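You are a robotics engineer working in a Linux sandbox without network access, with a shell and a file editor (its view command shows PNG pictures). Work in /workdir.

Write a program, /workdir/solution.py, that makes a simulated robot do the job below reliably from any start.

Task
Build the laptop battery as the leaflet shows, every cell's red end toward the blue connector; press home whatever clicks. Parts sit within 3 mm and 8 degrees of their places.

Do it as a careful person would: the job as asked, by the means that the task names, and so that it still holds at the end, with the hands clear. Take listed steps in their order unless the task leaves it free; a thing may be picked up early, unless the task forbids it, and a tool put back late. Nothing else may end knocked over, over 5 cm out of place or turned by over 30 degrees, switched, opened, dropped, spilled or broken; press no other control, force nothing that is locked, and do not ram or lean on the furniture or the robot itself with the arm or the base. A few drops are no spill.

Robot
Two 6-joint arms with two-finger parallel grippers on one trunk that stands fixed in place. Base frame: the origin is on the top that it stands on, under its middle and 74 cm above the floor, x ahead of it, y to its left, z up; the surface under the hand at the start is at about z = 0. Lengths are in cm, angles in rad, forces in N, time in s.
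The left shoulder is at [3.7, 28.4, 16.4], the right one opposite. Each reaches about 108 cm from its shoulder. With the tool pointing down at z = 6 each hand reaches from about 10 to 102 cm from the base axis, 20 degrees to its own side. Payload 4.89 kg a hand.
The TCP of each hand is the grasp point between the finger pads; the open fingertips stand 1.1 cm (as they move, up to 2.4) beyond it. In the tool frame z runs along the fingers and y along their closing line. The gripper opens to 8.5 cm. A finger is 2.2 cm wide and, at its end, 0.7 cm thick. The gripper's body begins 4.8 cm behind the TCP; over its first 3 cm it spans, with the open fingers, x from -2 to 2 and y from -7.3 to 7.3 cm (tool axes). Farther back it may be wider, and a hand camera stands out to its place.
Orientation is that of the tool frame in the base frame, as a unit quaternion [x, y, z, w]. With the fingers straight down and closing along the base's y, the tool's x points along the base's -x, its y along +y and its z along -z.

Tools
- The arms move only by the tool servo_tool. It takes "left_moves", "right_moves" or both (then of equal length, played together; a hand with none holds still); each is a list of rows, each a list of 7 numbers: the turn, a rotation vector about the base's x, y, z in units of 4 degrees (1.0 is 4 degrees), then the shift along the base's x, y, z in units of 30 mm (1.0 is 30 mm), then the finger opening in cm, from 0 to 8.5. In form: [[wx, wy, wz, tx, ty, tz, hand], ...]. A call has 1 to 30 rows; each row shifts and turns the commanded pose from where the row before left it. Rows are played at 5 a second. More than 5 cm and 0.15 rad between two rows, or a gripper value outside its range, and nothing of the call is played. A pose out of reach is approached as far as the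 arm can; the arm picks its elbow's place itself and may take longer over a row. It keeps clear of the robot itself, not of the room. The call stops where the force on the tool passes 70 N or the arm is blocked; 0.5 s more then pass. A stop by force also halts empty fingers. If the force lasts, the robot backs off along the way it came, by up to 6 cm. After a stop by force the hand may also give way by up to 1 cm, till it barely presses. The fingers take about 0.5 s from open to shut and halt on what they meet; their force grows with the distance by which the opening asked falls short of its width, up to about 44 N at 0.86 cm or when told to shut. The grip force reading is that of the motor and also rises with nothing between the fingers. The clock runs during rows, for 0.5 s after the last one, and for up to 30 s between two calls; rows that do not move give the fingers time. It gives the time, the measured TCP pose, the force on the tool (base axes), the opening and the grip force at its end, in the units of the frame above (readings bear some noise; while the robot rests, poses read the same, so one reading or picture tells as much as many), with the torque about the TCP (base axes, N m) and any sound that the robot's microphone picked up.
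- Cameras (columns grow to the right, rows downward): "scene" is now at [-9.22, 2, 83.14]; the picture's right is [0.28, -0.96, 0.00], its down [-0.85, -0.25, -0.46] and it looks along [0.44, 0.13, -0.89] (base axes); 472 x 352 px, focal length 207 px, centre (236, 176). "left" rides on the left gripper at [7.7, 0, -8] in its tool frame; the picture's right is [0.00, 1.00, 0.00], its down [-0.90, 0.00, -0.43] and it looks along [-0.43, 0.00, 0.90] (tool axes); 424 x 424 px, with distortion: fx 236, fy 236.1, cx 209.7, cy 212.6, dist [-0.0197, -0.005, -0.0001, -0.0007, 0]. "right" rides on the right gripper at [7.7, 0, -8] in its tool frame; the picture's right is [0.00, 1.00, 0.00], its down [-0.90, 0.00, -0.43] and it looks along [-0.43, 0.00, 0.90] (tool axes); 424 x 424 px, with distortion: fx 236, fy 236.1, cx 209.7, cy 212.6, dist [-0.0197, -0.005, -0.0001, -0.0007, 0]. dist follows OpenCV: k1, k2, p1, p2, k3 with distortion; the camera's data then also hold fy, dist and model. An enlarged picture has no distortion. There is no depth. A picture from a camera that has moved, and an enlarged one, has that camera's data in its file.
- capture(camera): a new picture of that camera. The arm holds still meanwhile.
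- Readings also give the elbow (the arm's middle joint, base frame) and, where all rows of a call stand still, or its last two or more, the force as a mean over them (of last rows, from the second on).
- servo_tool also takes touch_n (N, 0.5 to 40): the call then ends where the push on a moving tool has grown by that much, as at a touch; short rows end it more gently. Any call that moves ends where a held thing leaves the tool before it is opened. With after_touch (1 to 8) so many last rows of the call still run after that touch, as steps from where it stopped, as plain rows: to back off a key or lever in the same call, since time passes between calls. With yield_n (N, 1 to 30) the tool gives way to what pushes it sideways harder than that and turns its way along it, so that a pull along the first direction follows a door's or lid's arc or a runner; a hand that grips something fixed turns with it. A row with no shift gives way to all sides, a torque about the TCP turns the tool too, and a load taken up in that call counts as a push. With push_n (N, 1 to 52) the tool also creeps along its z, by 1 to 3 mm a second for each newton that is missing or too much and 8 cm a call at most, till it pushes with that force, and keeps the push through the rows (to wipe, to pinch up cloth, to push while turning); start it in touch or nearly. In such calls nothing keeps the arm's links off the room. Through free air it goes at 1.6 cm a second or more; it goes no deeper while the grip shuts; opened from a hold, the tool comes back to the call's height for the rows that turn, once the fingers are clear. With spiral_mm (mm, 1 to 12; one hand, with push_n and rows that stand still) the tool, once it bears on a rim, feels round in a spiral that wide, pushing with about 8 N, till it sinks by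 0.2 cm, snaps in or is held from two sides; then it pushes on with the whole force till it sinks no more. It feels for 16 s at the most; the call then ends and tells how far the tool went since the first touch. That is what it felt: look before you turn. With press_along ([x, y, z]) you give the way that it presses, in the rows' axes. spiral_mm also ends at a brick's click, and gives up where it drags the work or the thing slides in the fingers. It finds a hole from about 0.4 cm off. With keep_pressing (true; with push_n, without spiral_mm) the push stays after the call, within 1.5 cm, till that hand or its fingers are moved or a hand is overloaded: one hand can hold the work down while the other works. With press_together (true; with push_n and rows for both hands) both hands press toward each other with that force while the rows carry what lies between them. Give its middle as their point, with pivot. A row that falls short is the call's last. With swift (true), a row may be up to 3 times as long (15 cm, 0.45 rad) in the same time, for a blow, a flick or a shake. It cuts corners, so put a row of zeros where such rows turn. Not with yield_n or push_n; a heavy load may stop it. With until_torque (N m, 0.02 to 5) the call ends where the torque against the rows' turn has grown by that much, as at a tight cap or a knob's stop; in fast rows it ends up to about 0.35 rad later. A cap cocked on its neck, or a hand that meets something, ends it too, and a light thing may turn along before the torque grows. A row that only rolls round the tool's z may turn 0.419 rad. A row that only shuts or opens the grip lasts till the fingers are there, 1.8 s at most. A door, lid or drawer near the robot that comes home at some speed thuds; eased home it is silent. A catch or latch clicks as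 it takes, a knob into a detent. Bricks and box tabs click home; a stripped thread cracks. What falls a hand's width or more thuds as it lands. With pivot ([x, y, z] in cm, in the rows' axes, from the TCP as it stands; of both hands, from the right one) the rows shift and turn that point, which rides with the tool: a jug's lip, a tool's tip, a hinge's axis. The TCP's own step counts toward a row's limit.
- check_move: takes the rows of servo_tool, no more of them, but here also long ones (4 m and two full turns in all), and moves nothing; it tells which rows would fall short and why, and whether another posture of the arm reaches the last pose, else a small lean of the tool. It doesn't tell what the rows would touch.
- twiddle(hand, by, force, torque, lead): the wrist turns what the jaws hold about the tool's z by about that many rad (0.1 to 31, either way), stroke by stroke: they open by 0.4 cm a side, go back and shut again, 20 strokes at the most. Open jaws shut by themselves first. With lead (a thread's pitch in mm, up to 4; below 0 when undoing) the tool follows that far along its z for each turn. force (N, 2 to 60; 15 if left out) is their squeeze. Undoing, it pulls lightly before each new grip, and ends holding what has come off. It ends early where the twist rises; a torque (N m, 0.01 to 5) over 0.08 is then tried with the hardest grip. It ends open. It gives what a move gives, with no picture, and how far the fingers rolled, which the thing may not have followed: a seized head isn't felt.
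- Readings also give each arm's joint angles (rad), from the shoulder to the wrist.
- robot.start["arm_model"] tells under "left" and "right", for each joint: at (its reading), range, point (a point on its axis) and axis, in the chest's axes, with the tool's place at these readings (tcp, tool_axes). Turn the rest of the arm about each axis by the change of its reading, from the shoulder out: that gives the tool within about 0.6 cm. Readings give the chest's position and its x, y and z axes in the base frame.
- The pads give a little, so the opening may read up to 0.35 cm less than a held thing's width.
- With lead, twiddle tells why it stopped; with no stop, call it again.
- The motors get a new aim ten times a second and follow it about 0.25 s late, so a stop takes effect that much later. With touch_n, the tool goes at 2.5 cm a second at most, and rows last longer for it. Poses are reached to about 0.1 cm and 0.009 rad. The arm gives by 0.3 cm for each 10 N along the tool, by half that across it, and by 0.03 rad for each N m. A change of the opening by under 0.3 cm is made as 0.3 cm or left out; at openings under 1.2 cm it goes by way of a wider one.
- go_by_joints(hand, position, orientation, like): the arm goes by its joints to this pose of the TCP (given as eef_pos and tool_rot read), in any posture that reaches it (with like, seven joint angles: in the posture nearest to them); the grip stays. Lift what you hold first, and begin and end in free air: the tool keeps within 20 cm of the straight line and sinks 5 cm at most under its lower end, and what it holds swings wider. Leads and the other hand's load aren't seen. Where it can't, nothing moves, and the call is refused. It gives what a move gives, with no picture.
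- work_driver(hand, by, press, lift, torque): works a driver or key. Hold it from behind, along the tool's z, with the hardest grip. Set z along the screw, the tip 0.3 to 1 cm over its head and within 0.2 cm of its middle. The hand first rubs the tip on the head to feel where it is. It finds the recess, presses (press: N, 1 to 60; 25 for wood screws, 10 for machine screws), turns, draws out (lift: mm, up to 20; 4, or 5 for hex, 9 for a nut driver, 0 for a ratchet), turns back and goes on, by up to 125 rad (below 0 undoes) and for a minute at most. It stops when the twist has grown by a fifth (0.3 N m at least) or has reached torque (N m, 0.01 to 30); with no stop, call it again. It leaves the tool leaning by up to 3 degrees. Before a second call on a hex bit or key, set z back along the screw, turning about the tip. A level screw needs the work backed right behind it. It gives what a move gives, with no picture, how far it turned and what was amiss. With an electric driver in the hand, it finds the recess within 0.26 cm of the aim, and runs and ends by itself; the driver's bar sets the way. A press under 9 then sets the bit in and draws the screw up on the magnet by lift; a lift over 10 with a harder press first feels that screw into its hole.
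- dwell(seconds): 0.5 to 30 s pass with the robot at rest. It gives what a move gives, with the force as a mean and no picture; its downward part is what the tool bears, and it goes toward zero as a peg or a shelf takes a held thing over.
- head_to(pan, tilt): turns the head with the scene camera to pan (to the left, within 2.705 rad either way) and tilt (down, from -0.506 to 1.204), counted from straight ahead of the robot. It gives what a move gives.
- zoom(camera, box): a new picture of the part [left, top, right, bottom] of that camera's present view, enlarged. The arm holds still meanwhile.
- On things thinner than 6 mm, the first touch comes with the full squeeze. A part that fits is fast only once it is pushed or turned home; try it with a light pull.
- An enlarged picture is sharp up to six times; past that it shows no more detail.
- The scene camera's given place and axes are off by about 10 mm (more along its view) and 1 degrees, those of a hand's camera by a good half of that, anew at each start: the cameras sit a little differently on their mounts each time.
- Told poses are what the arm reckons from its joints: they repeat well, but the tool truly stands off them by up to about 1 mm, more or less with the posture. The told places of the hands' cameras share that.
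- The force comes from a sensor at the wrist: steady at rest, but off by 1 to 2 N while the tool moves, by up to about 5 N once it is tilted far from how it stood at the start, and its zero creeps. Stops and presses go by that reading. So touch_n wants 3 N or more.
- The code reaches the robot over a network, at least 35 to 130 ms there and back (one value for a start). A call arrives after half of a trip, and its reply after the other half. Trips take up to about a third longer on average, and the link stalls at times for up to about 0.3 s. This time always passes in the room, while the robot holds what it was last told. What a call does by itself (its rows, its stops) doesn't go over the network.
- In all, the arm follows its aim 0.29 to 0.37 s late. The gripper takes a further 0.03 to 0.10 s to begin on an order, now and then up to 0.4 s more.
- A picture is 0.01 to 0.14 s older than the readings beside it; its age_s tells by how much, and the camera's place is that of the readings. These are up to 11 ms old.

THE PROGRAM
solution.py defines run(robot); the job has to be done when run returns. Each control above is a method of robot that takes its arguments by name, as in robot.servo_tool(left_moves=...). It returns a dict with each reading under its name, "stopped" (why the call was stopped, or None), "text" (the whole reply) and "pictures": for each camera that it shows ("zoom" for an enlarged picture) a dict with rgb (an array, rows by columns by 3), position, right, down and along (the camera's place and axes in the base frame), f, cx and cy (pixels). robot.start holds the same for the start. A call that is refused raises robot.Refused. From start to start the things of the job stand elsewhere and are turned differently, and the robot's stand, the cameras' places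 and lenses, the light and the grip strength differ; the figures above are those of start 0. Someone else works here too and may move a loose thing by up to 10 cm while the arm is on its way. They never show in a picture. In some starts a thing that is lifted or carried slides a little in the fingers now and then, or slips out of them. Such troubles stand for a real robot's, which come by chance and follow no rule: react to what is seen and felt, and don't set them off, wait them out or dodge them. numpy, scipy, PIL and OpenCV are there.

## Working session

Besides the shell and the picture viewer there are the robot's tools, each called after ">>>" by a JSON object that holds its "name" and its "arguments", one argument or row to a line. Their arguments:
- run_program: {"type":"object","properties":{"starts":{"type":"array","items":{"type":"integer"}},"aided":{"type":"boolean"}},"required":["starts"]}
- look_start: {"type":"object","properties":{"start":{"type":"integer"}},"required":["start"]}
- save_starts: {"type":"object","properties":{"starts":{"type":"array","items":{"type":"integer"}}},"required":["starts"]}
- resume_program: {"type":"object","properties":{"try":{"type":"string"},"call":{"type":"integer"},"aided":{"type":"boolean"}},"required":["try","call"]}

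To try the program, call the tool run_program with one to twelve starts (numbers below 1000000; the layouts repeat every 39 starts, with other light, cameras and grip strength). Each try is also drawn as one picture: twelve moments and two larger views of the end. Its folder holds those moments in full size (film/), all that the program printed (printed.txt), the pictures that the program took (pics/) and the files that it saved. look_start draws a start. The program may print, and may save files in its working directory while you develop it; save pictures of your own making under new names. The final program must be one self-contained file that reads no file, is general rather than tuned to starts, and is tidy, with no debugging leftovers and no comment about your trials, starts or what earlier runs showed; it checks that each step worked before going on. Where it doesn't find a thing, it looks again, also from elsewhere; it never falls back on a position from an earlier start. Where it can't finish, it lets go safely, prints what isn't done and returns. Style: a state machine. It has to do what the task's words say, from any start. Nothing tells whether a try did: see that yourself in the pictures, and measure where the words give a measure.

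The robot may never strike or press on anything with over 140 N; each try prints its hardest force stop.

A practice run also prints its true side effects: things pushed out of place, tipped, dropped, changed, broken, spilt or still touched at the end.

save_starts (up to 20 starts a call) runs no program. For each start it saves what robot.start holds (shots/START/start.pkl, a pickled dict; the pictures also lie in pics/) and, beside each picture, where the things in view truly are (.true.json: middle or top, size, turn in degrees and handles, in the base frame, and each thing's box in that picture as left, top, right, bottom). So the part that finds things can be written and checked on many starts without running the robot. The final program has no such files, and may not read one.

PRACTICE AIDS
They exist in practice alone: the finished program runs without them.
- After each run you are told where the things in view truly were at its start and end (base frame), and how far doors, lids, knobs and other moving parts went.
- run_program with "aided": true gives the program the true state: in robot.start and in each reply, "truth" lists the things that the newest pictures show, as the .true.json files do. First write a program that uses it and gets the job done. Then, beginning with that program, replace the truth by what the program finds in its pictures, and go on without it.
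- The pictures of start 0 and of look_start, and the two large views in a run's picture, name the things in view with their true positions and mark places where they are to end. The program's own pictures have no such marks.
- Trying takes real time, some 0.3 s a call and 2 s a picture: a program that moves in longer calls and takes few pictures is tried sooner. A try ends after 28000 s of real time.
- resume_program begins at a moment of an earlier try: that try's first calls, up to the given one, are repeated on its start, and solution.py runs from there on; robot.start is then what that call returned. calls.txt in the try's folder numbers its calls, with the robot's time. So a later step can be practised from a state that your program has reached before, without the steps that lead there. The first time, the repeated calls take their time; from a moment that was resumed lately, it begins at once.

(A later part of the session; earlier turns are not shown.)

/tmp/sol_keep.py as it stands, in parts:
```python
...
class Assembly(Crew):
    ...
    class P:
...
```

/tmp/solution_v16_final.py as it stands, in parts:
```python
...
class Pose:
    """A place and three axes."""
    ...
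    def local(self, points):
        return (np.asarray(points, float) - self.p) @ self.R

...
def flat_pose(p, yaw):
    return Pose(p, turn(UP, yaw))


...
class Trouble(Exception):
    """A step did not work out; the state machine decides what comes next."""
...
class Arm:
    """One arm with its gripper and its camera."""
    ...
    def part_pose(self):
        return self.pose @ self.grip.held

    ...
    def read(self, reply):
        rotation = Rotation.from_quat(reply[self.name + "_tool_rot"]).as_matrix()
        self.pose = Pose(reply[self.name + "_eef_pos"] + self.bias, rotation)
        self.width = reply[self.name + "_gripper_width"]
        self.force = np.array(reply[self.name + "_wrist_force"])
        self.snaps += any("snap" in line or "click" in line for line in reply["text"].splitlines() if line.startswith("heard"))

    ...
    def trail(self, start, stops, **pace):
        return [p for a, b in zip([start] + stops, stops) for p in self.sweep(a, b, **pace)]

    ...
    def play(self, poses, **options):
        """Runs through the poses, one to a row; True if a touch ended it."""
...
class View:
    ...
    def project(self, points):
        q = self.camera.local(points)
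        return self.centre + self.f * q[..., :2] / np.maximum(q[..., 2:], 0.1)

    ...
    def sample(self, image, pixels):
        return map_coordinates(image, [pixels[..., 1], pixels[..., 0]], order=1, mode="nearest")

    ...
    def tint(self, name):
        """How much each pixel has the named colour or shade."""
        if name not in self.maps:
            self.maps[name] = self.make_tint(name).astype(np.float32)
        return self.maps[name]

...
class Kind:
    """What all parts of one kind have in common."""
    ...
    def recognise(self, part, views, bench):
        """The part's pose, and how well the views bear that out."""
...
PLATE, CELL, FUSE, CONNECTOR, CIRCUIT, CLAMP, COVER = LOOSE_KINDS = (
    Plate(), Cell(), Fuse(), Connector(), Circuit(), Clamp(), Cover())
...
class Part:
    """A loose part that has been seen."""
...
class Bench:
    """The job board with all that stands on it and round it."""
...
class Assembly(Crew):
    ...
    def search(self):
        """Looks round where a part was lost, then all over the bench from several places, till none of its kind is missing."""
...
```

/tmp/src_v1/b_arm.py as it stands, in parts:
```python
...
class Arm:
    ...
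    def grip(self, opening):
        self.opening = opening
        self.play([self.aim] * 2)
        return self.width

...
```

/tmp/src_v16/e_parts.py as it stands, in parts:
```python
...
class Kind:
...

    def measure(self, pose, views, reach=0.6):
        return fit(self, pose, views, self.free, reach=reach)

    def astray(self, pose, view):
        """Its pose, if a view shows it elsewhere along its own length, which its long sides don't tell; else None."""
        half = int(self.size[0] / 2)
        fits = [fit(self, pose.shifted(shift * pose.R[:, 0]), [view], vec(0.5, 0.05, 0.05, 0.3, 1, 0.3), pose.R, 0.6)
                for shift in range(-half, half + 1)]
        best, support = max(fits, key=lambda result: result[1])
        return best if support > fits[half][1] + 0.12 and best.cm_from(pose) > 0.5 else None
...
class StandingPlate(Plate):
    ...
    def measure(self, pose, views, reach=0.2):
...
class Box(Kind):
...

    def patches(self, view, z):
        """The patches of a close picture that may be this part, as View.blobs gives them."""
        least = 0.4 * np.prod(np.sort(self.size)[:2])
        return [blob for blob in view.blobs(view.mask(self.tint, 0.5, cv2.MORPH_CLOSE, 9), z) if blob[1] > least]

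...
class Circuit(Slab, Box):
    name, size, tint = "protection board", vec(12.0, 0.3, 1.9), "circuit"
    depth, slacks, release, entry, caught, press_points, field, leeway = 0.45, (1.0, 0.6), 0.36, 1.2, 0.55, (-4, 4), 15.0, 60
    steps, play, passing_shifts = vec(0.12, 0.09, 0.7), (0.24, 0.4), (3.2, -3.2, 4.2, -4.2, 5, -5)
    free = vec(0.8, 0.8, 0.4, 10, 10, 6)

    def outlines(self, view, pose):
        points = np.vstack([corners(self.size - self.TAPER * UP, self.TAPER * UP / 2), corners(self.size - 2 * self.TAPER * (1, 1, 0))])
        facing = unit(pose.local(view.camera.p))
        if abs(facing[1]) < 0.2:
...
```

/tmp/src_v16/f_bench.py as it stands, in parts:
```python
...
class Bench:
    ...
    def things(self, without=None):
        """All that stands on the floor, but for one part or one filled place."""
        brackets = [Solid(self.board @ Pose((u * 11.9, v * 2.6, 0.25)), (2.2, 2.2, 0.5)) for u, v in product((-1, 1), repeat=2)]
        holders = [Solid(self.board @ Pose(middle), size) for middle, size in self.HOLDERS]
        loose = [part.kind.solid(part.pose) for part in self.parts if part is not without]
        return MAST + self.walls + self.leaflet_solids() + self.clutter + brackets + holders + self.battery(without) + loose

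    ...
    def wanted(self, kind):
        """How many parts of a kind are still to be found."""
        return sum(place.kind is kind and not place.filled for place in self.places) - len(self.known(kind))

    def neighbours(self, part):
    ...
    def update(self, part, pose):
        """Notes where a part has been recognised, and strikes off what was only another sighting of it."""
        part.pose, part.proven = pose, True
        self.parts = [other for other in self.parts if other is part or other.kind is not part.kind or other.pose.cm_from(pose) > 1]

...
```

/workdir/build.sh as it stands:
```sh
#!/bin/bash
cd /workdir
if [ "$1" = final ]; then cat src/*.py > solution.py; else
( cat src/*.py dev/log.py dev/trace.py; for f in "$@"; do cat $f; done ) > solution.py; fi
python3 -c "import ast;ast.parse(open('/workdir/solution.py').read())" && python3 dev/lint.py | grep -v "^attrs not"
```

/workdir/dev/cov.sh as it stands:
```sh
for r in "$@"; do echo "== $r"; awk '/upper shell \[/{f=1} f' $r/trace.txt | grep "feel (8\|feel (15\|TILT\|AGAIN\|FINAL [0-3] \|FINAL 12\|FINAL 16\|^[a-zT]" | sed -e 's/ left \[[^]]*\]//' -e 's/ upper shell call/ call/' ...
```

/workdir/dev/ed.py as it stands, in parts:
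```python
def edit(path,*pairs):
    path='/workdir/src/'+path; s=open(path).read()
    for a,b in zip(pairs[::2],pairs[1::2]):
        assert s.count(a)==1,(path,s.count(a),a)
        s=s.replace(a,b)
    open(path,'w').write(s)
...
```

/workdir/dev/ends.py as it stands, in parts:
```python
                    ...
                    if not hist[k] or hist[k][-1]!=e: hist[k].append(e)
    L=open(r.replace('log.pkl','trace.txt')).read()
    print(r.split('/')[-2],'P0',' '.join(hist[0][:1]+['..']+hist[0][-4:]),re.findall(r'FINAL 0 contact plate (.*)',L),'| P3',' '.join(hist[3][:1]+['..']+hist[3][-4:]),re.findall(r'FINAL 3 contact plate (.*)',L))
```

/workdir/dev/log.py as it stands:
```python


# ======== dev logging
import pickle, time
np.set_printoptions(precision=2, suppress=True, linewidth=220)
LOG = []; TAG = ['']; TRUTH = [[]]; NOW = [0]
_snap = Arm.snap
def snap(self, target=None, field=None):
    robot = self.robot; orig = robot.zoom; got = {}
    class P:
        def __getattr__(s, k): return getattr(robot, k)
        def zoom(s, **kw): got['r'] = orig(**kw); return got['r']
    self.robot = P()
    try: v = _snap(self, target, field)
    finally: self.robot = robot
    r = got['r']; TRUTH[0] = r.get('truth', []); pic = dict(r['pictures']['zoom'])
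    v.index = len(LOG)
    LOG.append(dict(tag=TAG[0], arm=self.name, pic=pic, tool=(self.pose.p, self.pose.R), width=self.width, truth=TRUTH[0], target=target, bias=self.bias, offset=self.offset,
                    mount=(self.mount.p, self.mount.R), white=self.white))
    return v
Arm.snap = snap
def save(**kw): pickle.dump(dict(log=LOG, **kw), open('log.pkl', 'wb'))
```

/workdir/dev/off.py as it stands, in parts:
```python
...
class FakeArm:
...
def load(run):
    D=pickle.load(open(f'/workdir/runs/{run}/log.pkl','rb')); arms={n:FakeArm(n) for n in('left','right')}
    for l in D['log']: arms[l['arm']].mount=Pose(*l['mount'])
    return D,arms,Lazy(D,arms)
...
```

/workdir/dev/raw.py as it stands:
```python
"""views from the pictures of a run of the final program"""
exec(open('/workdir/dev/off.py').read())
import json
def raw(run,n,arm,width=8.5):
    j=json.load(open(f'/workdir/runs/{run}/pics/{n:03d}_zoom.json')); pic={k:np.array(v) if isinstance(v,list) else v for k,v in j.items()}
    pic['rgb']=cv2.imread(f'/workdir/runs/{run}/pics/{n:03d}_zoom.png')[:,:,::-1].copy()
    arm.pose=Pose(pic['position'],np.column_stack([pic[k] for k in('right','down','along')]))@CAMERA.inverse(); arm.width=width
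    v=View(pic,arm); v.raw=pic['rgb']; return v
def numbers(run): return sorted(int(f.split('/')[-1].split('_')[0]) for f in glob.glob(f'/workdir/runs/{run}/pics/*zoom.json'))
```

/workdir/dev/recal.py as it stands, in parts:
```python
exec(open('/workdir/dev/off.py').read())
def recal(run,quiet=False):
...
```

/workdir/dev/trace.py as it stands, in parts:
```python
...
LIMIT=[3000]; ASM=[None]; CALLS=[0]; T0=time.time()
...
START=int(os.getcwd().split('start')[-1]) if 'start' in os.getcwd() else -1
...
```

```bash
cd /workdir && python3 - <<'E'
exec(open('dev/ed.py').read())
edit('e_parts.py','''    def patches(self, view, z):
        for level in (0.25, 0.55, 0.75, 0.9):
''','''    def measure(self, pose, views, reach=0.6):
        """A row of cells is as long and as green, but their red ends break it up."""
        pose, support = super().measure(pose, views, reach)
        redness = views[0].sample(views[0].tint("red"), views[0].project(pose(np.linspace(-5.7 * X, 5.7 * X, 58))))
        return pose, support * (0.3 if np.sum(redness > 0.5) > 2 else 1)

    def patches(self, view, z):
        for level in (0.25, 0.55, 0.75, 0.9):
''')
edit('f_bench.py','''        """How many parts of a kind are still to be found."""
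        return sum(place.kind is kind and not place.filled for place in self.places) - len(self.known(kind))
''','''        """How many parts of a kind are still to be found; if none of those known can be got hold of, they may be other things."""
        known = self.known(kind)
        trusted = len(known) * any(part.failures < 5 for part in known)
        return sum(place.kind is kind and not place.filled for place in self.places) - trusted
''')
E
cat > /tmp/t_red.py <<'E'
exec(open('/workdir/dev/off.py').read())
import re,os
from multiprocessing import Pool
def one(f):
    run=f.split('/')[-2]; out=[]
    L=[l for l in open(f) if l.startswith('   recognise ion board') or l.startswith('   recognise') and 'board' in l[:26]]
    if not L or not os.path.exists(f.replace('trace.txt','log.pkl')): return out
    try: D,arms,V=load(run)
    except Exception as e: return out
    for l in L:
        m=re.search(r'v\[(.*?)\] #(\d+) sup (\S+)',l)
        if not m: continue
        vi=[int(x) for x in m.group(1).split(',')]; n=int(m.group(2))
        p=np.array([float(x) for x in re.search(r'sup \S+ \[(.*?)\]',l).group(1).split()])
        c=[F for F in D['fits'][max(0,n-40):n+1] if F['kind']=='protection board' and np.linalg.norm(F['pose'][0]-p)<0.02]
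        if not c: continue
        pose=Pose(*c[-1]['pose']); v=V[vi[0]]
        red=np.sum(v.sample(v.tint('red'),v.project(pose(np.linspace(-5.7*X,5.7*X,58))))>0.5)
        t=re.search(r'T\[(.*?)\]',l); err=np.linalg.norm(p-[float(x) for x in t.group(1).split(',')]) if t else -1
        out.append((run,vi,float(m.group(3)),p,round(err,2),int(red)))
    return out
fs=sorted(glob.glob('/workdir/runs/0[3-7]*/trace.txt'))
fs=[f for f in fs if sum('board' in l[:26] and l.startswith('   recognise') for l in open(f))>1]
print(len(fs))
with Pool(6) as P: R=sum(P.map(one,fs),[])
print(len(R),'recognitions; good & red==0:',sum(0<=r[4]<0.6 and r[5]==0 for r in R))
for r in R:
    if r[5] or (r[4]>0.6 and r[2]>0.36): print(*r)
E
timeout 560 python3 /tmp/t_red.py 2>&1 | tail -50
```

```text
12
multiprocessing.pool.RemoteTraceback: 
"""
Traceback (most recent call last):
  File "/tmp/t_red.py", line 15, in one
    c=[F for F in D['fits'][max(0,n-40):n+1] if F['kind']=='protection board' and np.linalg.norm(F['pose'][0]-p)<0.02]
                                                                                                 ~^^^^^^^^
KeyError: 'pose'
"""

The above exception was the direct cause of the following exception:

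Traceback (most recent call last):
  File "/tmp/t_red.py", line 25, in <module>
    with Pool(6) as P: R=sum(P.map(one,fs),[])
                             ~~~~~^^^^^^^^
KeyError: 'pose'
```

```bash
cd /workdir && sed -i "s/if F\['kind'\]=='protection board' and/if F['kind']=='protection board' and 'pose' in F and/" /tmp/t_red.py && timeout 560 python3 /tmp/t_red.py 2>&1 | tail -30
cat > /tmp/t_319.py <<'E'
exec(open('/workdir/dev/raw.py').read())
run='076_start319'; arm=FakeArm('right'); arm.white=np.ones(3)
b=Bench(flat_pose((34.85,5.55,1.0),-90),[])
for p in b.places[:12]: p.filled=True
N=numbers(run); print([n for n in N if 790<n<870])
for a,c in((830,833),(833,836),(852,855),(876,879),(884,887),(904,907)):
    V=[raw(run,a,arm),raw(run,c,arm)]
    for st in((33.6,6.0,2.2),(33.4,5.5,1.75)):
        part=Part(CIRCUIT,flat_pose(st,-90)); b.parts=[part]
        pose,s=CIRCUIT.recognise(part,V,b); p0,s0=Kind.measure(CIRCUIT,part.pose,V); print(a,c,pose.p,round(s,2),'| old',p0.p,round(s0,2))
E
python3 /tmp/t_319.py
```

```text
12
20 recognitions; good & red==0: 12
075_start108 [172, 173] 0.47 [31.27 10.31  1.69] 5.06 6
075_start108 [174, 175] 0.38 [31.2  10.19  1.62] 4.95 5
075_start108 [176, 177] 0.42 [31.26 10.23  1.68] 5.0 6
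075_start108 [178, 179] 0.25 [31.23 10.2   1.55] 5.0 6
[794, 797, 801, 804, 810, 813, 816, 826, 830, 833, 836, 843, 846, 852, 855, 860, 868]Traceback (most recent call last):
  File "/tmp/t_319.py", line 7, in <module>
    V=[raw(run,a,arm),raw(run,c,arm)]
       ~~~^^^^^^^^^^^
  File "<string>", line 8, in raw
  File "/workdir/src/c_vision.py", line 25, in __init__
    self.hue, self.saturation, self.value = cv2.split(cv2.cvtColor(self.rgb, cv2.COLOR_RGB2HSV))
                                                      ~~~~~~~~~~~~^^^^^^^^^^^^^^^^^^^^^^^^^^^^^
cv2.error: OpenCV(4.12.0) /io/opencv/modules/imgproc/src/color.simd_helpers.hpp:94: error: (-2:Unspecified error) in function 'cv::impl::{anonymous}::CvtHelper<VScn, VDcn, VDepth, sizePolicy>::CvtHelper(cv::InputArray, cv::OutputArray, int) [with VScn = cv::impl::{anonymous}::Set<3, 4>; VDcn = cv::impl::{anonymous}::Set<3>; VDepth = cv::impl::{anonymous}::Set<0, 5>; cv::impl::{anonymous}::SizePolicy sizePolicy = cv::impl::<unnamed>::NONE; cv::InputArray = const cv::_InputArray&; cv::OutputArray = const cv::_OutputArray&]'
> Unsupported depth of input image:
>     'VDepth::contains(depth)'
> where
>     'depth' is 6 (CV_64F)
```

```bash
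cd /workdir && sed -i "s/np.ones(3)/np.ones(3,np.float32)/" /tmp/t_319.py && python3 /tmp/t_319.py 2>&1 | tail -14; ls dev/ /tmp/x_*.py | tr '\n' ' '; sed -n 96,125p dev/trace.py
```

```text
[794, 797, 801, 804, 810, 813, 816, 826, 830, 833, 836, 843, 846, 852, 855, 860, 868]
830 833 [33.87 10.29  1.45] 0.14 | old [33.75  5.96  2.11] 0.32
830 833 [33.87 10.29  1.45] 0.14 | old [33.8   5.5   1.76] 0.32
833 836 [33.87 10.28  2.08] 0.15 | old [33.88  5.59  2.04] 0.37
833 836 [33.23  3.17  1.92] 0.22 | old [33.22  5.51  1.94] 0.59
852 855 [33.38  3.95  1.85] 0.17 | old [33.38  3.95  1.85] 0.56
852 855 [33.2   4.42  2.13] 0.2 | old [33.2   4.42  2.13] 0.67
876 879 [33.23 10.28  1.99] 0.24 | old [33.4   5.83  1.72] 0.47
876 879 [33.23 10.28  1.99] 0.24 | old [33.2   5.28  2.02] 0.62
884 887 [33.93  5.14  2.39] 0.1 | old [33.93  5.14  2.39] 0.34
884 887 [33.72 10.56  0.94] 0.19 | old [33.16  5.7   1.56] 0.39
904 907 [33.42  3.95  1.73] 0.16 | old [33.42  3.95  1.73] 0.53
904 907 [33.27 10.29  1.98] 0.22 | old [33.23  4.96  2.02] 0.6
/tmp/x_cov.py /tmp/x_hard.py /tmp/x_one.py /tmp/x_part.py /tmp/x_pinch.py /tmp/x_probe.py /tmp/x_resume.py /tmp/x_slide.py /tmp/x_watch.py  dev/: across.py base.py base2.py calib0.py calib1.py cov.sh coverstat.py dims.py e1.py e10.py e11.py e2.py e3.py e4.py e5.py e6.py e7.py e8.py e9.py ed.py ends.py fake.py leaf.py lint.py log.py meas.py mkresume.py off.py raw.py recal.py sheet.py sweep.py tangent.py trace.py v.py x_diag.py x_drag.py x_drop.py x_flat.py x_goon.py x_pcb.py x_reach.py x_settle.py x_short.py x_survey.py     if ASM[0].bench: verdict(ASM[0])
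    return v
Arm.snap=snap2
def _state(name):
    f=getattr(Assembly,name)
    def g(self):
        TAG[0]=name
        if time.time()-T0>LIMIT[0]: raise KeyboardInterrupt
        if name not in('choose',): print('[%s] t=%.0f call=%d %s'%(name,NOW[0],CALLS[0],('%s %s'%(self.place.kind.name,self.place.seat.p[:2])) if self.place and name in('examine','search') else ''),flush=True)
        if name=='choose': checkpoint(self)
        try: r=f(self)
        except (Trouble,self.left.robot.Refused): raise
        except Exception:
            print('EXC '+traceback.format_exc()[-900:].replace('\n','\n   ')); raise
        if name=='take_stock':
            print('   leaflet',self.bench.leaflet.p,self.bench.leaflet_width,'clutter',[c.pose.p for c in self.bench.clutter],'offset',self.right.offset)
            print('   '+'; '.join('%s %s %d'%(p.kind.name[-5:],p.pose.p.round(1),bearing(p.pose.R[:,0])) for p in self.bench.parts))
        if name=='press': print('   heights',np.array(self.heights),'snapped',self.snapped)
        return after(self,name,r)
    setattr(Assembly,name,g)
for n in STATES: _state(n)
def checkpoint(asm): pass
def after(asm,name,r): return r
START=int(os.getcwd().split('start')[-1]) if 'start' in os.getcwd() else -1
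class Counted:
    def __init__(s,r): s._r=r
    def __getattr__(s,k):
        f=getattr(s._r,k)
        if k in('start','Refused'): return f
        def g(*a,**kw): CALLS[0]+=1; return f(*a,**kw)
```

```bash
cd /workdir && cat dev/x_drop.py; grep -n "^LIMIT" dev/trace.py; grep -h -B3 "^insert: the part slipped" runs/07[0-5]*/trace.txt | grep '!!' | cut -c1-200 | head -8
```

```text
# dev: let parts fall on the way to their places
RNG=np.random.default_rng(START+SEED if 'SEED' in globals() else START); DROPPED=set(); PROB={'contact plate':0.4,'cell':0.3,'thermal fuse':0.7,'connector':0.7,'protection board':0.7,'cell clamp':0.5,'upper shell':0.7}
_move=Arm.move
def dmove(self,*stops,opening=None,step=4.0):
    asm=ASM[0]
    if TAG[0]=='insert' and self.grip and step==2.5 and id(asm.place) not in DROPPED:
        DROPPED.add(id(asm.place))
        if RNG.random()<PROB[self.grip.kind.name]:
            poses=self.trail(self.aim,list(stops),step=step)
            back=int(RNG.choice([0,0,1,2,3,4]))
            n=max(1,len(poses)-back)
            if n>1: self.play(poses[:n-1])
            self.opening=min(8.5,self.grip.width+0.9)
            try: self.play([poses[n-1]]*3)
            except Trouble: pass
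            print('DROP %s back %d at'%(self.grip.kind.name,back),asm.bench.shell.local(self.part_pose.p))
            raise Trouble('the part slipped out of the fingers')
    return _move(self,*stops,opening=opening,step=step)
Arm.move=dmove
LIMIT[0]=3600
3:LIMIT=[3000]; ASM=[None]; CALLS=[0]; T0=time.time()
   !! stopped in row 10 (left hand): the held thing left the tool; the commanded pose is now the measured one t=737.8 [40.19 32.38  8.21]
   !! stopped in row 11 (right hand): the held thing left the tool; the commanded pose is now the measured one t=1251.8 [24.55  0.3   7.3 ]
   !! stopped in row 4 (left hand): the held thing left the tool; the commanded pose is now the measured one t=419.6 [32.84 29.32  8.18]
   !! stopped in row 10 (left hand): the held thing left the tool; the commanded pose is now the measured one t=429.9 [30.77 13.31  7.61]
   !! stopped in row 11 (left hand): the held thing left the tool; the commanded pose is now the measured one t=456.1 [39.28 22.03  7.47]
   !! stopped in row 14 (left hand): the held thing left the tool; the commanded pose is now the measured one t=480.9 [36.29 22.48  7.52]
   !! stopped in row 25 (left hand): the held thing left the tool; the commanded pose is now the measured one t=622.6 [36.28 23.25  8.2 ]
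   !! stopped in row 14 (right hand): the held thing left the tool; the commanded pose is now the measured one t=1230.8 [34.    2.77  7.45]
```

```bash
cd /workdir && cat > dev/x_late.py <<'E'
# dev: let parts fall soon after the lift, and notice that only near their places
RNG=np.random.default_rng(START+7); DROPPED=set(); PROB={'contact plate':0.2,'cell':0.15,'thermal fuse':0.5,'connector':0.5,'protection board':0.9,'cell clamp':0.35,'upper shell':0.4}
_move=Arm.move
def dmove(self,*stops,opening=None,step=4.0):
    asm=ASM[0]
    if TAG[0]=='insert' and self.grip and step==2.5 and id(asm.place) not in DROPPED:
        DROPPED.add(id(asm.place))
        if RNG.random()<PROB[self.grip.kind.name]:
            poses=self.trail(self.aim,list(stops),step=step)
            n=max(1,len(poses)-int(RNG.choice([0,1,1,2,3])))
            m=min(n,int(RNG.choice([1,1,2,3,max(1,n-4)])))
            if m>1: self.play(poses[:m-1])
            self.opening=min(8.5,self.grip.width+0.9)
            try: self.play([poses[m-1]]*3)
            except Trouble: pass
            at=asm.bench.shell.local(self.part_pose.p)
            if n>m: self.play(poses[m:n])
            print('DROP %s at'%(self.grip.kind.name),at,'noticed',asm.bench.shell.local(self.part_pose.p))
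            raise Trouble('the part slipped out of the fingers')
    return _move(self,*stops,opening=opening,step=step)
Arm.move=dmove
LIMIT[0]=3400
E
./build.sh dev/x_late.py
```

```text
unused globals []
attrs never used []
lines 2682 longest 145
```

>>> {"name": "run_program", "arguments": {
  "starts": [319,41,44,48,50,53,56,59,62,65,73,76],
  "aided": true
}}

```text
start 319: the program ran to its end; ended at 2016 s after 1621 calls; force stops 0; side effects: none; picture: runs/077_start319/film.png
truly, at the start (base frame, cm): green battery cell middle [47.8, 29.7, 1.9], turned 81.0 degrees; cell clamp middle [36.5, -12.5, 2.0], turned -82.0 degrees; cell clamp middle [36.5, -17.7, 2.0], turned -100.0 degrees; cell clamp middle [36.5, -22.9, 2.0], turned -86.0 degrees; connector block middle [41.1, -14.5, 1.6], turned 85.0 degrees; thermal fuse middle [47.5, -24.1, 1.4], turned -9.0 degrees; upper battery shell middle [44.5, 5.5, 1.8], turned -90.0 degrees; battery leaflet middle [61.5, 3.7, 13.3], turned -93.0 degrees
truly, at the end (base frame, cm): contact plate middle [34.6, -3.8, 2.1], turned 91.0 degrees; green battery cell middle [33.6, 13.5, 2.1], turned -90.0 degrees; connector block middle [35.5, -5.3, 2.5], turned -90.0 degrees; upper battery shell middle [34.9, 5.6, 2.8], turned -90.0 degrees
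real 2144 s | 15 seen, off: [] | 22 notes: insert: the part slipped out of the fingers | The cell clamp is not where it was expected. | pick: the fingers missed the cell clamp | The battery is built.

start 41: the program ran to its end; ended at 1630 s after 1302 calls; force stops 0; side effects: none; picture: runs/077_start41/film.png
truly, at the start (base frame, cm): green battery cell middle [26.7, 33.7, 1.9], turned -6.0 degrees; green battery cell middle [17.8, 23.9, 1.9], turned 83.0 degrees; green battery cell middle [40.7, 31.7, 1.9], turned -36.0 degrees; green battery cell middle [28.2, 23.7, 1.9], turned -90.0 degrees; green battery cell middle [16.9, 36.4, 1.9], turned -166.0 degrees; green battery cell middle [47.0, 7.2, 0.9], turned 92.0 degrees; protection board middle [21.8, 5.5, 2.0], turned -90.0 degrees; cell clamp middle [31.5, -17.7, 2.0], turned -100.0 degrees; connector block middle [41.7, -13.7, 1.6], turned 141.0 degrees; thermal fuse middle [45.0, -27.5, 0.7], turned 96.0 degrees; upper battery shell middle [38.2, 1.3, 1.8], turned -90.0 degrees; battery leaflet middle [57.6, 2.5, 13.3], turned -88.0 degrees; lower battery shell middle [29.8, 5.5, 2.2], turned -90.0 degrees; grey job board middle [30.3, 5.5, 1.0], turned -90.0 degrees
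truly, at the end (base frame, cm): contact plate middle [29.6, -3.9, 2.1], turned -90.0 degrees; green battery cell middle [28.5, 13.4, 2.1], turned -89.0 degrees; green battery cell middle [30.7, 6.4, 2.1], turned -90.0 degrees; connector block middle [30.5, -5.3, 2.5], turned 91.0 degrees; upper battery shell middle [29.9, 5.6, 2.8], turned -90.0 degrees
real 1709 s | 17 seen, off: [] | 18 notes: DROP upper shell at [4.3  8.36 4.97] noticed [1.19 2.08 4.92] | insert: the part slipped out of the fingers | The upper shell is not where it was expected. | The battery is built.

start 44: the program ran to its end; ended at 2050 s after 1622 calls; force stops 0; side effects: none; picture: runs/077_start44/film.png
truly, at the start (base frame, cm): green battery cell middle [45.5, 42.9, 1.9], turned -26.0 degrees; cell clamp middle [36.5, -7.5, 2.0], turned -82.0 degrees; cell clamp middle [36.5, -12.7, 2.0], turned -100.0 degrees; cell clamp middle [36.5, -17.9, 2.0], turned -86.0 degrees; connector block middle [47.1, -9.2, 1.6], turned 118.0 degrees; thermal fuse middle [47.5, -20.2, 1.4], turned -1.0 degrees; upper battery shell middle [44.5, 10.5, 1.8], turned -90.0 degrees; battery leaflet middle [61.2, 3.4, 13.3], turned -91.0 degrees
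truly, at the end (base frame, cm): contact plate middle [34.6, 1.2, 2.1], turned 90.0 degrees; green battery cell middle [33.5, 11.6, 2.1], turned -90.0 degrees; connector block middle [35.5, -0.3, 2.5], turned -90.0 degrees; upper battery shell middle [34.9, 10.6, 2.8], turned -90.0 degrees
real 2160 s | 15 seen, off: [] | 20 notes: The cell clamp is not where it was expected. | The cell clamp is not where it was expected. | The cell clamp is not where it was expected. | The battery is built.

start 48: the program ran to its end; ended at 1624 s after 1309 calls; force stops 0; side effects: none; picture: runs/077_start48/film.png
truly, at the start (base frame, cm): green battery cell middle [18.1, 38.1, 1.9], turned 44.0 degrees; green battery cell middle [18.6, 29.2, 1.9], turned -2.0 degrees; green battery cell middle [28.2, 33.5, 1.9], turned 90.0 degrees; green battery cell middle [28.2, 23.7, 1.9], turned -90.0 degrees; green battery cell middle [36.0, 45.5, 0.9], turned -1.0 degrees; green battery cell middle [38.5, 22.2, 1.9], turned -38.0 degrees; protection board middle [21.8, 5.5, 2.0], turned -90.0 degrees; cell clamp middle [31.5, -12.5, 2.0], turned -82.0 degrees; cell clamp middle [31.5, -22.9, 2.0], turned -86.0 degrees; connector block middle [42.3, -11.4, 1.6], turned 82.0 degrees; thermal fuse middle [51.2, -22.5, 0.4], turned -150.0 degrees; upper battery shell middle [39.5, 5.5, 1.8], turned -90.0 degrees; battery leaflet middle [57.4, 2.9, 13.3], turned -93.0 degrees; lower battery shell middle [29.8, 5.5, 2.2], turned -90.0 degrees; grey job board middle [30.3, 5.5, 1.0], turned -90.0 degrees
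truly, at the end (base frame, cm): contact plate middle [29.6, -3.8, 2.1], turned -91.0 degrees; green battery cell middle [28.5, -0.3, 2.1], turned -90.0 degrees; green battery cell middle [30.7, 6.5, 2.1], turned -90.0 degrees; connector block middle [30.4, -5.3, 2.5], turned 90.0 degrees; upper battery shell middle [29.9, 5.6, 2.8], turned -90.0 degrees
real 1795 s | 16 seen, off: [] | 15 notes: DROP upper shell at [0.02 7.28 4.97] noticed [-0.01  2.43  4.95] | insert: the part slipped out of the fingers | The upper shell is not where it was expected. | The battery is built.

start 50: the program ran to its end; ended at 1473 s after 1233 calls; force stops 0; side effects: none; picture: runs/077_start50/film.png
truly, at the start (base frame, cm): green battery cell middle [42.7, 38.3, 1.9], turned 94.0 degrees; green battery cell middle [33.6, 40.9, 1.9], turned -82.0 degrees; green battery cell middle [28.1, 27.4, 1.9], turned 95.0 degrees; green battery cell middle [40.4, 28.4, 1.9], turned -164.0 degrees; protection board middle [21.8, 10.5, 2.0], turned -90.0 degrees; cell clamp middle [31.5, -7.5, 2.0], turned -82.0 degrees; cell clamp middle [31.5, -12.7, 2.0], turned -100.0 degrees; cell clamp middle [31.5, -17.9, 2.0], turned -86.0 degrees; connector block middle [41.1, -9.0, 1.6], turned 83.0 degrees; thermal fuse middle [39.9, -20.3, 1.4], turned 126.0 degrees; upper battery shell middle [39.5, 10.5, 1.8], turned -90.0 degrees; battery leaflet middle [57.5, 4.3, 13.3], turned -88.0 degrees; orange cloth middle [28.8, -48.1, 1.7], its own corners [[26.4, -44.2, 0.1], [21.1, -51.9, 0.3], [31.8, -56.6, 0.1], [39.6, -39.0, 0.1]], 29% lying open
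truly, at the end (base frame, cm): contact plate middle [29.7, 1.2, 2.1], turned -90.0 degrees; connector block middle [30.5, -0.3, 2.5], turned -90.0 degrees; upper battery shell middle [29.9, 10.6, 2.8], turned -90.0 degrees
real 1568 s | 15 seen, off: [] | 13 notes: pick: the cell clamp seems to have moved | pick: the cell clamp seems to have moved | pick: the cell clamp seems to have moved | The battery is built.

start 53: the program ran to its end; ended at 2433 s after 1993 calls; force stops 0; side effects: none; picture: runs/077_start53/film.png
truly, at the start (base frame, cm): contact plate middle [28.3, 3.0, 1.9], turned -90.0 degrees; contact plate middle [28.3, -0.8, 1.9], turned -90.0 degrees; contact plate middle [28.3, -4.6, 1.9], turned -90.0 degrees; contact plate middle [28.3, -8.4, 1.9], turned -90.0 degrees; green battery cell middle [33.3, 52.2, 1.9], turned 14.0 degrees; green battery cell middle [46.4, 42.8, 1.9], turned 108.0 degrees; green battery cell middle [33.2, 38.7, 1.9], turned -90.0 degrees; green battery cell middle [42.5, 63.9, 0.9], turned -178.0 degrees; green battery cell middle [38.6, 38.7, 1.9], turned -90.0 degrees; cell clamp middle [36.5, 2.5, 2.0], turned -82.0 degrees; cell clamp middle [36.5, -2.7, 2.0], turned -100.0 degrees; cell clamp middle [36.5, -7.9, 2.0], turned -86.0 degrees; connector block middle [44.4, 2.6, 1.6], turned 37.0 degrees; thermal fuse middle [48.2, -6.7, 1.4], turned 103.0 degrees; upper battery shell middle [44.5, 20.5, 1.8], turned -90.0 degrees; battery leaflet middle [62.1, 17.9, 13.3], turned -91.0 degrees
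truly, at the end (base frame, cm): contact plate middle [34.7, 31.8, 2.1], turned -90.0 degrees; contact plate middle [34.7, 24.9, 2.1], turned -91.0 degrees; contact plate middle [34.7, 11.1, 2.1], turned -90.0 degrees; green battery cell middle [33.6, 28.4, 2.1], turned -90.0 degrees; green battery cell middle [35.8, 14.6, 2.1], turned -90.0 degrees; green battery cell middle [35.8, 28.3, 2.1], turned -90.0 degrees; green battery cell middle [35.7, 21.4, 2.1], turned -90.0 degrees; protection board middle [37.3, 21.4, 2.1], turned 90.0 degrees; connector block middle [35.5, 9.7, 2.5], turned -90.0 degrees; upper battery shell middle [34.9, 20.5, 2.8], turned -90.0 degrees
real 2658 s | 16 seen, off: [] | 19 notes: DROP cell clamp at [28.49  1.58  4.19] noticed [ 7.9  -3.67  4.14] | insert: the part slipped out of the fingers | The cell clamp is not where it was expected. | The battery is built.

start 56: the program ran to its end; ended at 1914 s after 1431 calls; force stops 0; side effects: none; picture: runs/077_start56/film.png
truly, at the start (base frame, cm): green battery cell middle [18.9, 31.7, 1.9], turned -90.0 degrees; green battery cell middle [42.9, 32.1, 1.9], turned -1.0 degrees; green battery cell middle [24.6, 35.6, 1.9], turned 71.0 degrees; green battery cell middle [30.0, 26.3, 2.2], turned -168.0 degrees; green battery cell middle [34.4, 40.2, 1.7], turned -114.0 degrees; green battery cell middle [40.7, 26.4, 1.9], turned 132.0 degrees; protection board middle [21.8, 5.5, 2.0], turned -90.0 degrees; cell clamp middle [31.5, -12.5, 2.0], turned -82.0 degrees; cell clamp middle [31.5, -17.7, 2.0], turned -100.0 degrees; cell clamp middle [31.5, -22.9, 2.0], turned -86.0 degrees; connector block middle [44.8, 7.1, 1.1], turned 1.0 degrees; thermal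 fuse middle [49.7, -23.5, 0.4], turned 98.0 degrees; upper battery shell middle [39.5, 5.5, 1.8], turned -90.0 degrees; battery leaflet middle [57.3, 2.0, 13.3], turned -90.0 degrees; lower battery shell middle [29.8, 5.5, 2.2], turned -90.0 degrees; grey job board middle [30.3, 5.5, 1.0], turned -90.0 degrees
truly, at the end (base frame, cm): contact plate middle [29.5, -3.9, 2.1], turned -90.0 degrees; green battery cell middle [28.4, 13.2, 2.1], turned -90.0 degrees; green battery cell middle [30.6, 13.3, 2.1], turned -90.0 degrees; green battery cell middle [28.4, -0.5, 2.1], turned -90.0 degrees; green battery cell middle [30.6, 6.4, 2.1], turned -90.0 degrees; connector block middle [30.4, -5.3, 2.5], turned -90.0 degrees; upper battery shell middle [29.8, 5.6, 2.8], turned -90.0 degrees
real 2005 s | 16 seen, off: ['0:plate[-0.1 -0.   0. ] y0 t14'] | 20 notes: DROP cell clamp at [16.36 -2.9   4.13] noticed [-5.73 -0.22  4.14] | insert: the part slipped out of the fingers | The cell clamp is not where it was expected. | The battery is built.

start 59: the program ran to its end; ended at 1782 s after 1355 calls; force stops 0; side effects: none; picture: runs/077_start59/film.png
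truly, at the start (base frame, cm): green battery cell middle [40.0, 25.6, 1.9], turned -113.0 degrees; green battery cell middle [33.6, 23.7, 1.9], turned -90.0 degrees; connector block middle [36.5, -11.7, 1.6], turned 146.0 degrees; thermal fuse middle [42.6, -32.8, 0.4], turned -28.0 degrees; upper battery shell middle [39.5, 5.5, 1.8], turned -90.0 degrees; battery leaflet middle [56.8, 7.0, 13.3], turned -87.0 degrees; lower battery shell middle [29.8, 5.5, 2.2], turned -90.0 degrees; grey job board middle [30.3, 5.5, 1.0], turned -90.0 degrees; orange cloth middle [28.8, -53.1, 1.7], its own corners [[26.4, -49.2, 0.1], [21.1, -56.9, 0.3], [31.8, -61.6, 0.1], [39.6, -44.0, 0.1]], 29% lying open
truly, at the end (base frame, cm): contact plate middle [29.7, -3.9, 2.1], turned -90.0 degrees; green battery cell middle [28.6, 13.2, 2.1], turned -90.0 degrees; green battery cell middle [30.8, -0.4, 2.1], turned -90.0 degrees; connector block middle [30.5, -5.3, 2.5], turned -90.0 degrees; upper battery shell middle [29.9, 5.5, 2.8], turned -90.0 degrees
real 1907 s | 15 seen, off: [] | 27 notes: DROP cell clamp at [23.36  1.58  4.18] noticed [ 1.14 -1.9   4.2 ] | insert: the part slipped out of the fingers | The cell clamp is not where it was expected. | The battery is built.

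start 62: the program ran to its end; ended at 1325 s after 1044 calls; force stops 0; side effects: none; picture: runs/077_start62/film.png
truly, at the start (base frame, cm): green battery cell middle [44.2, 36.2, 1.9], turned -109.0 degrees; green battery cell middle [44.2, 26.2, 1.9], turned -131.0 degrees; green battery cell middle [51.3, 34.8, 0.9], turned 93.0 degrees; green battery cell middle [38.6, 28.7, 1.9], turned -90.0 degrees; connector block middle [49.5, -10.6, 1.2], turned -3.0 degrees; thermal fuse middle [48.4, -21.6, 1.4], turned -21.0 degrees; upper battery shell middle [44.6, 8.9, 1.8], turned 79.0 degrees; battery leaflet middle [62.5, 11.6, 13.3], turned -89.0 degrees; lower battery shell middle [34.8, 10.5, 2.2], turned -90.0 degrees; grey job board middle [35.3, 10.5, 1.0], turned -90.0 degrees
truly, at the end (base frame, cm): contact plate middle [34.6, 1.2, 2.1], turned -90.0 degrees; green battery cell middle [33.4, 18.4, 2.1], turned -90.0 degrees; green battery cell middle [35.7, 18.3, 2.1], turned -90.0 degrees; green battery cell middle [33.6, 4.7, 2.1], turned -90.0 degrees; green battery cell middle [35.7, 11.5, 2.1], turned -90.0 degrees; connector block middle [35.5, -0.3, 2.5], turned -90.0 degrees; upper battery shell middle [34.9, 10.6, 2.8], turned -90.0 degrees
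real 1453 s | 16 seen, off: [] | 8 notes: DROP protection board at [-0.02 -8.07  5.11] noticed [-0.71  0.33  5.1 | insert: the part slipped out of the fingers | The protection board is not where it was expected. | The battery is built.

start 65: the program ran to its end; ended at 1733 s after 1401 calls; force stops 0; side effects: none; picture: runs/077_start65/film.png
truly, at the start (base frame, cm): green battery cell middle [53.1, 36.6, 0.9], turned 115.0 degrees; green battery cell middle [34.4, 27.3, 2.1], turned -97.0 degrees; cell clamp middle [31.5, -12.5, 2.0], turned -82.0 degrees; cell clamp middle [31.5, -17.7, 2.0], turned -100.0 degrees; cell clamp middle [31.5, -22.9, 2.0], turned -86.0 degrees; connector block middle [41.7, -11.6, 1.6], turned 112.0 degrees; thermal fuse middle [40.2, -23.8, 1.4], turned -74.0 degrees; upper battery shell middle [39.5, 5.5, 1.8], turned -90.0 degrees; battery leaflet middle [56.5, 3.5, 13.3], turned -87.0 degrees; lower battery shell middle [29.8, 5.5, 2.2], turned -90.0 degrees; grey job board middle [30.3, 5.5, 1.0], turned -90.0 degrees
truly, at the end (base frame, cm): contact plate middle [29.7, -3.9, 2.1], turned -90.0 degrees; green battery cell middle [28.5, -0.4, 2.1], turned -90.0 degrees; green battery cell middle [30.8, -0.5, 2.1], turned -90.0 degrees; connector block middle [30.5, -5.3, 2.5], turned -90.0 degrees; upper battery shell middle [29.9, 5.6, 2.8], turned -90.0 degrees
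real 1838 s | 15 seen, off: [] | 26 notes: DROP cell clamp at [23.64  7.43  4.14] noticed [7.91 1.53 4.09] | insert: the part slipped out of the fingers | The cell clamp is not where it was expected. | The battery is built.

start 73: the program ran to its end; ended at 1716 s after 1412 calls; force stops 0; side effects: none; picture: runs/077_start73/film.png
truly, at the start (base frame, cm): green battery cell middle [42.2, 23.2, 1.9], turned 65.0 degrees; green battery cell middle [38.7, 31.6, 1.9], turned 75.0 degrees; cell clamp middle [31.5, -12.5, 2.0], turned -82.0 degrees; cell clamp middle [31.5, -17.7, 2.0], turned -100.0 degrees; cell clamp middle [31.5, -22.9, 2.0], turned -86.0 degrees; connector block middle [39.4, -9.8, 1.6], turned 92.0 degrees; thermal fuse middle [45.8, -26.5, 0.4], turned -3.0 degrees; upper battery shell middle [39.5, 5.5, 1.8], turned -90.0 degrees; battery leaflet middle [57.4, 2.5, 13.3], turned -91.0 degrees
truly, at the end (base frame, cm): contact plate middle [29.7, -3.9, 2.1], turned -90.0 degrees; green battery cell middle [30.7, 6.5, 2.1], turned -90.0 degrees; green battery cell middle [30.8, -0.3, 2.1], turned -90.0 degrees; connector block middle [30.5, -5.3, 2.5], turned -90.0 degrees; upper battery shell middle [29.9, 5.6, 2.8], turned -90.0 degrees
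real 1800 s | 15 seen, off: ['9:cell[-0.1  0.1  0. ] y-180 t23'] | 22 notes: DROP upper shell at [0.13 9.61 5.04] noticed [0.09 2.42 5.  ] | insert: the part slipped out of the fingers | The upper shell is not where it was expected. | The battery is built.

start 76: the program ran to its end; ended at 1524 s after 1163 calls; force stops 0; side effects: none; picture: runs/077_start76/film.png
truly, at the start (base frame, cm): green battery cell middle [33.2, 28.3, 1.9], turned -148.0 degrees; green battery cell middle [45.3, 24.1, 1.9], turned -1.0 degrees; green battery cell middle [38.6, 23.7, 1.9], turned -90.0 degrees; cell clamp middle [36.5, -12.5, 2.0], turned -82.0 degrees; cell clamp middle [36.5, -17.7, 2.0], turned -100.0 degrees; cell clamp middle [36.5, -22.9, 2.0], turned -86.0 degrees; connector block middle [48.2, -12.0, 1.6], turned -8.0 degrees; thermal fuse middle [46.7, -26.7, 1.4], turned 28.0 degrees; upper battery shell middle [44.5, 5.5, 1.8], turned -90.0 degrees; battery leaflet middle [62.5, 4.5, 13.3], turned -93.0 degrees; lower battery shell middle [34.8, 5.5, 2.2], turned -90.0 degrees; grey job board middle [35.3, 5.5, 1.0], turned -90.0 degrees; orange cloth middle [33.8, -53.1, 1.7], its own corners [[31.4, -49.2, 0.1], [26.1, -56.9, 0.3], [36.8, -61.6, 0.1], [44.6, -44.0, 0.1]], 29% lying open
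truly, at the end (base frame, cm): contact plate middle [34.7, -3.9, 2.1], turned -90.0 degrees; green battery cell middle [33.6, 13.3, 2.1], turned -90.0 degrees; green battery cell middle [35.8, 6.4, 2.1], turned -90.0 degrees; green battery cell middle [35.8, 13.3, 2.1], turned -90.0 degrees; cell clamp middle [34.6, 11.3, 3.2], turned 90.0 degrees; connector block middle [35.5, -5.3, 2.5], turned 90.0 degrees; upper battery shell middle [34.9, 5.6, 2.8], turned -90.0 degrees
real 1654 s | 16 seen, off: [] | 12 notes: insert: the part slipped out of the fingers | pick: the part slipped out of the fingers | pick: the part slipped out of the fingers | The battery is built.
```

```bash
cd /workdir && grep -n "TILT 0\|inspect_plate\|standing\|straighten\|upper shell \[\|DROP" runs/077_start56/trace.txt | tail -22 | cut -c1-175; bash dev/cov.sh runs/077_start56 | grep "feel" | head; echo; grep -n "FINAL" runs/077_start73/trace.txt; grep -n "DROP cell at\|cell \[ 5.97 -1.35" -A9 runs/077_start73/trace.txt | grep "DROP\|recognise cell\|HOLD\|examine\|#[0-9]* cell" | cut -c1-175 | tail; grep -n "def verdict" -A24 dev/trace.py | cut -c1-220
```

```text
235:   standing act plate v[129] #313 sup 0.83 [29.62 -3.94  2.18] y-89.9 t1.1 R2[-0.02 -0.    1.  ] T[29.7, -4.0, 2.1] y-90 t0
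307:[inspect_plate] t=1011 call=738 
309:   standing act plate v[154] #442 sup 0.83 [29.61 -3.95  2.19] y-90.1 t0.3 R2[-0. -0.  1.] T[29.7, -4.0, 2.1] y-90 t0
340:DROP thermal fuse at [20.99 10.3   4.14] noticed [10.87 -1.61  4.1 ]
405:DROP connector at [20.98 10.25  4.47] noticed [10.92  5.2   4.42]
438:[inspect_plate] t=1418 call=1039 
440:   standing act plate v[209] #572 sup 0.80 [29.62  9.92  2.18] y-89.9 t0.9 R2[-0.01 -0.    1.  ] T[29.7, 9.9, 2.1] y-90 t0
441:[inspect_plate] t=1427 call=1048 
442:   standing act plate v[210] #581 sup 0.75 [29.61  3.04  2.18] y-90.1 t0.8 R2[-0.01 -0.    1.  ] T[29.7, 3.0, 2.1] y-90 t0
451:DROP protection board at [-0.04 -6.01  5.21] noticed [-0.7   0.28  5.16]
495:DROP cell clamp at [16.36 -2.9   4.13] noticed [-5.73 -0.22  4.14]
586:[inspect_plate] t=1793 call=1337 
588:   standing act plate v[260] #791 sup 0.82 [29.47 16.86  2.13] y-90.1 t2.3 R2[0.04 0.   1.  ] T[29.5, 16.9, 2.1] y-90 t0
589:[inspect_plate] t=1799 call=1346 
590:   standing act plate v[261] #800 sup 0.86 [29.5   9.88  2.15] y-89.1 t1.2 R2[-0.02  0.    1.  ] T[29.5, 9.9, 2.1] y-89 t0
591:[inspect_plate] t=1801 call=1349 
592:   standing act plate v[262] #809 sup 0.80 [29.54  3.01  2.18] y-90.2 t1.2 R2[ 0.02 -0.    1.  ] T[29.6, 3.0, 2.1] y-90 t0
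593:[inspect_plate] t=1803 call=1352 
594:   standing act plate v[263] #818 sup 0.82 [29.53 -3.83  2.15] y-89.5 t1.3 R2[0.02 0.   1.  ] T[29.5, -3.8, 2.1] y-89 t0
597:[examine] t=1808 call=1358 upper shell [0.02 0.  ]
611:   TILT 0 0 -> 8 off -0.13 y -91.0 insert upper shell call 1391 tool [-0.02 -0.03  4.52] F [-0.6 -0.5  2.3] 
613:   TILT 0 8 -> 14 off -0.13 y -90.0 insert upper shell call 1393 tool [ 0.16 -0.04  5.95] F [-0.8 -0.2  0.1] 
   feel (8,) touch F [-0.8  0.3  1.3] w 5.6  in shell [-0.04  0.02  0.63] turn [-0.38  0.47  0.29]
   feel (8,) touch F [-0.6 -0.5  2.3] w 5.6  in shell [-0.13 -0.02  0.56] turn [ 1.41 -0.34 -0.11]
   feel (8,) touch F [-0.9 -0.1  2.3] w 5.6  in shell [ 0.07 -0.01  0.63] turn [-0.86  0.47  0.21]
   feel (8,) touch F [-0.7 -0.1  2.2] w 5.6  in shell [-0.11  0.01  0.08] turn [ 0.19 -0.1  -0.11]

605:   FINAL 0 contact plate [-0.03  0.05  0.  ] -1.0 0
606:   FINAL 1 contact plate [ 0.01 -0.05  0.  ] -1.0 0
607:   FINAL 2 contact plate [-0.05 -0.05  0.  ] 1.0 0
608:   FINAL 3 contact plate [0.1  0.05 0.  ] 0.0 0
609:   FINAL 4 cell [-0.06 -0.05  0.  ] 0.0 45
610:   FINAL 5 cell [-0.02 -0.05  0.  ] 0.0 0
611:   FINAL 6 cell [-0.08  0.05  0.  ] 0.0 0
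612:   FINAL 7 cell [-0.16  0.05  0.  ] 0.0 23
613:   FINAL 8 cell [ 0.08 -0.05  0.  ] 1.0 158
614:   FINAL 9 cell [-0.08  0.05  0.  ] -180.0 23
615:   FINAL 10 thermal fuse [ 0.02 -0.01  0.  ] 0.0 0
616:   FINAL 11 connector [ 0.02 -0.04  0.  ] 0.0 0
617:   FINAL 12 protection board [-0.01  0.03 -0.05] 0.0 0
618:   FINAL 13 cell clamp [-0.03 -0.05 -0.03] 0.0 0
619:   FINAL 16 upper shell [-0.02  0.   -0.05] 0.0 0
260:[examine] t=832 call=693 cell [ 5.97 -1.35]
262-   recognise cell v[126, 127] #410 sup 0.63 [18.23 28.86  1.96] y-100.2 t0.0 R2[ 0. -0.  1.] T[18.2, 28.9, 1.9] y80 t0
266-   #411 cell v[128] sup 0.55 [18.22 28.81  1.96] y-100.2 t0.0 d[-0.01 -0.05 -0.  ] w[ 0.  -0.   0.1] T[18.2, 28.9, 1.9] y80 t0
269-   #419 cell v[129] sup 0.36 [28.62 -0.57  5.48] y-89.7 t0.8 d[-0.   -0.02  0.  ] w[ 0.1  0.9 -0.4] T[28.6, -0.4, 5.4] y90 t17
83:def verdict(asm):
84-    sh=[t for t in TRUTH[0] if 'lower battery' in t['name']]
85-    if not sh and TAG[0]!='end': return
86-    if not sh: sh=[t for t in TRUTH[0] if 'upper battery' in t['name'] and asm.bench.over_shell(np.array(t['centre']))]
87-    if not sh: sh=[dict(centre=asm.bench.shell.p,yaw=round(bearing(asm.bench.shell.R[:,0])))]
88-    S=flat_pose(np.array(sh[0]['centre'])*(1,1,0)+(0,0,1),sh[0]['yaw'])
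89-    for i,pl in enumerate(asm.bench.places):
90-        t=_near(pl.kind,S(pl.seat.p))
91-        if t and np.linalg.norm(S.local(t['centre'])-pl.seat.p)<1.5:
92-            LAST[i]=(S.local(t['centre'])-pl.seat.p,wrap(t['yaw']-sh[0]['yaw'],360 if pl.kind.twins==(0,) else 180),t['tilt'])
93-_snap2=Arm.snap
94-def snap2(self,*a,**k):
95-    v=_snap2(self,*a,**k)
96-    if ASM[0].bench: verdict(ASM[0])
97-    return v
98-Arm.snap=snap2
99-def _state(name):
100-    f=getattr(Assembly,name)
101-    def g(self):
102-        TAG[0]=name
103-        if time.time()-T0>LIMIT[0]: raise KeyboardInterrupt
104-        if name not in('choose',): print('[%s] t=%.0f call=%d %s'%(name,NOW[0],CALLS[0],('%s %s'%(self.place.kind.name,self.place.seat.p[:2])) if self.place and name in('examine','search') else ''),flush=True)
105-        if name=='choose': checkpoint(self)
106-        try: r=f(self)
107-        except (Trouble,self.left.robot.Refused): raise
```

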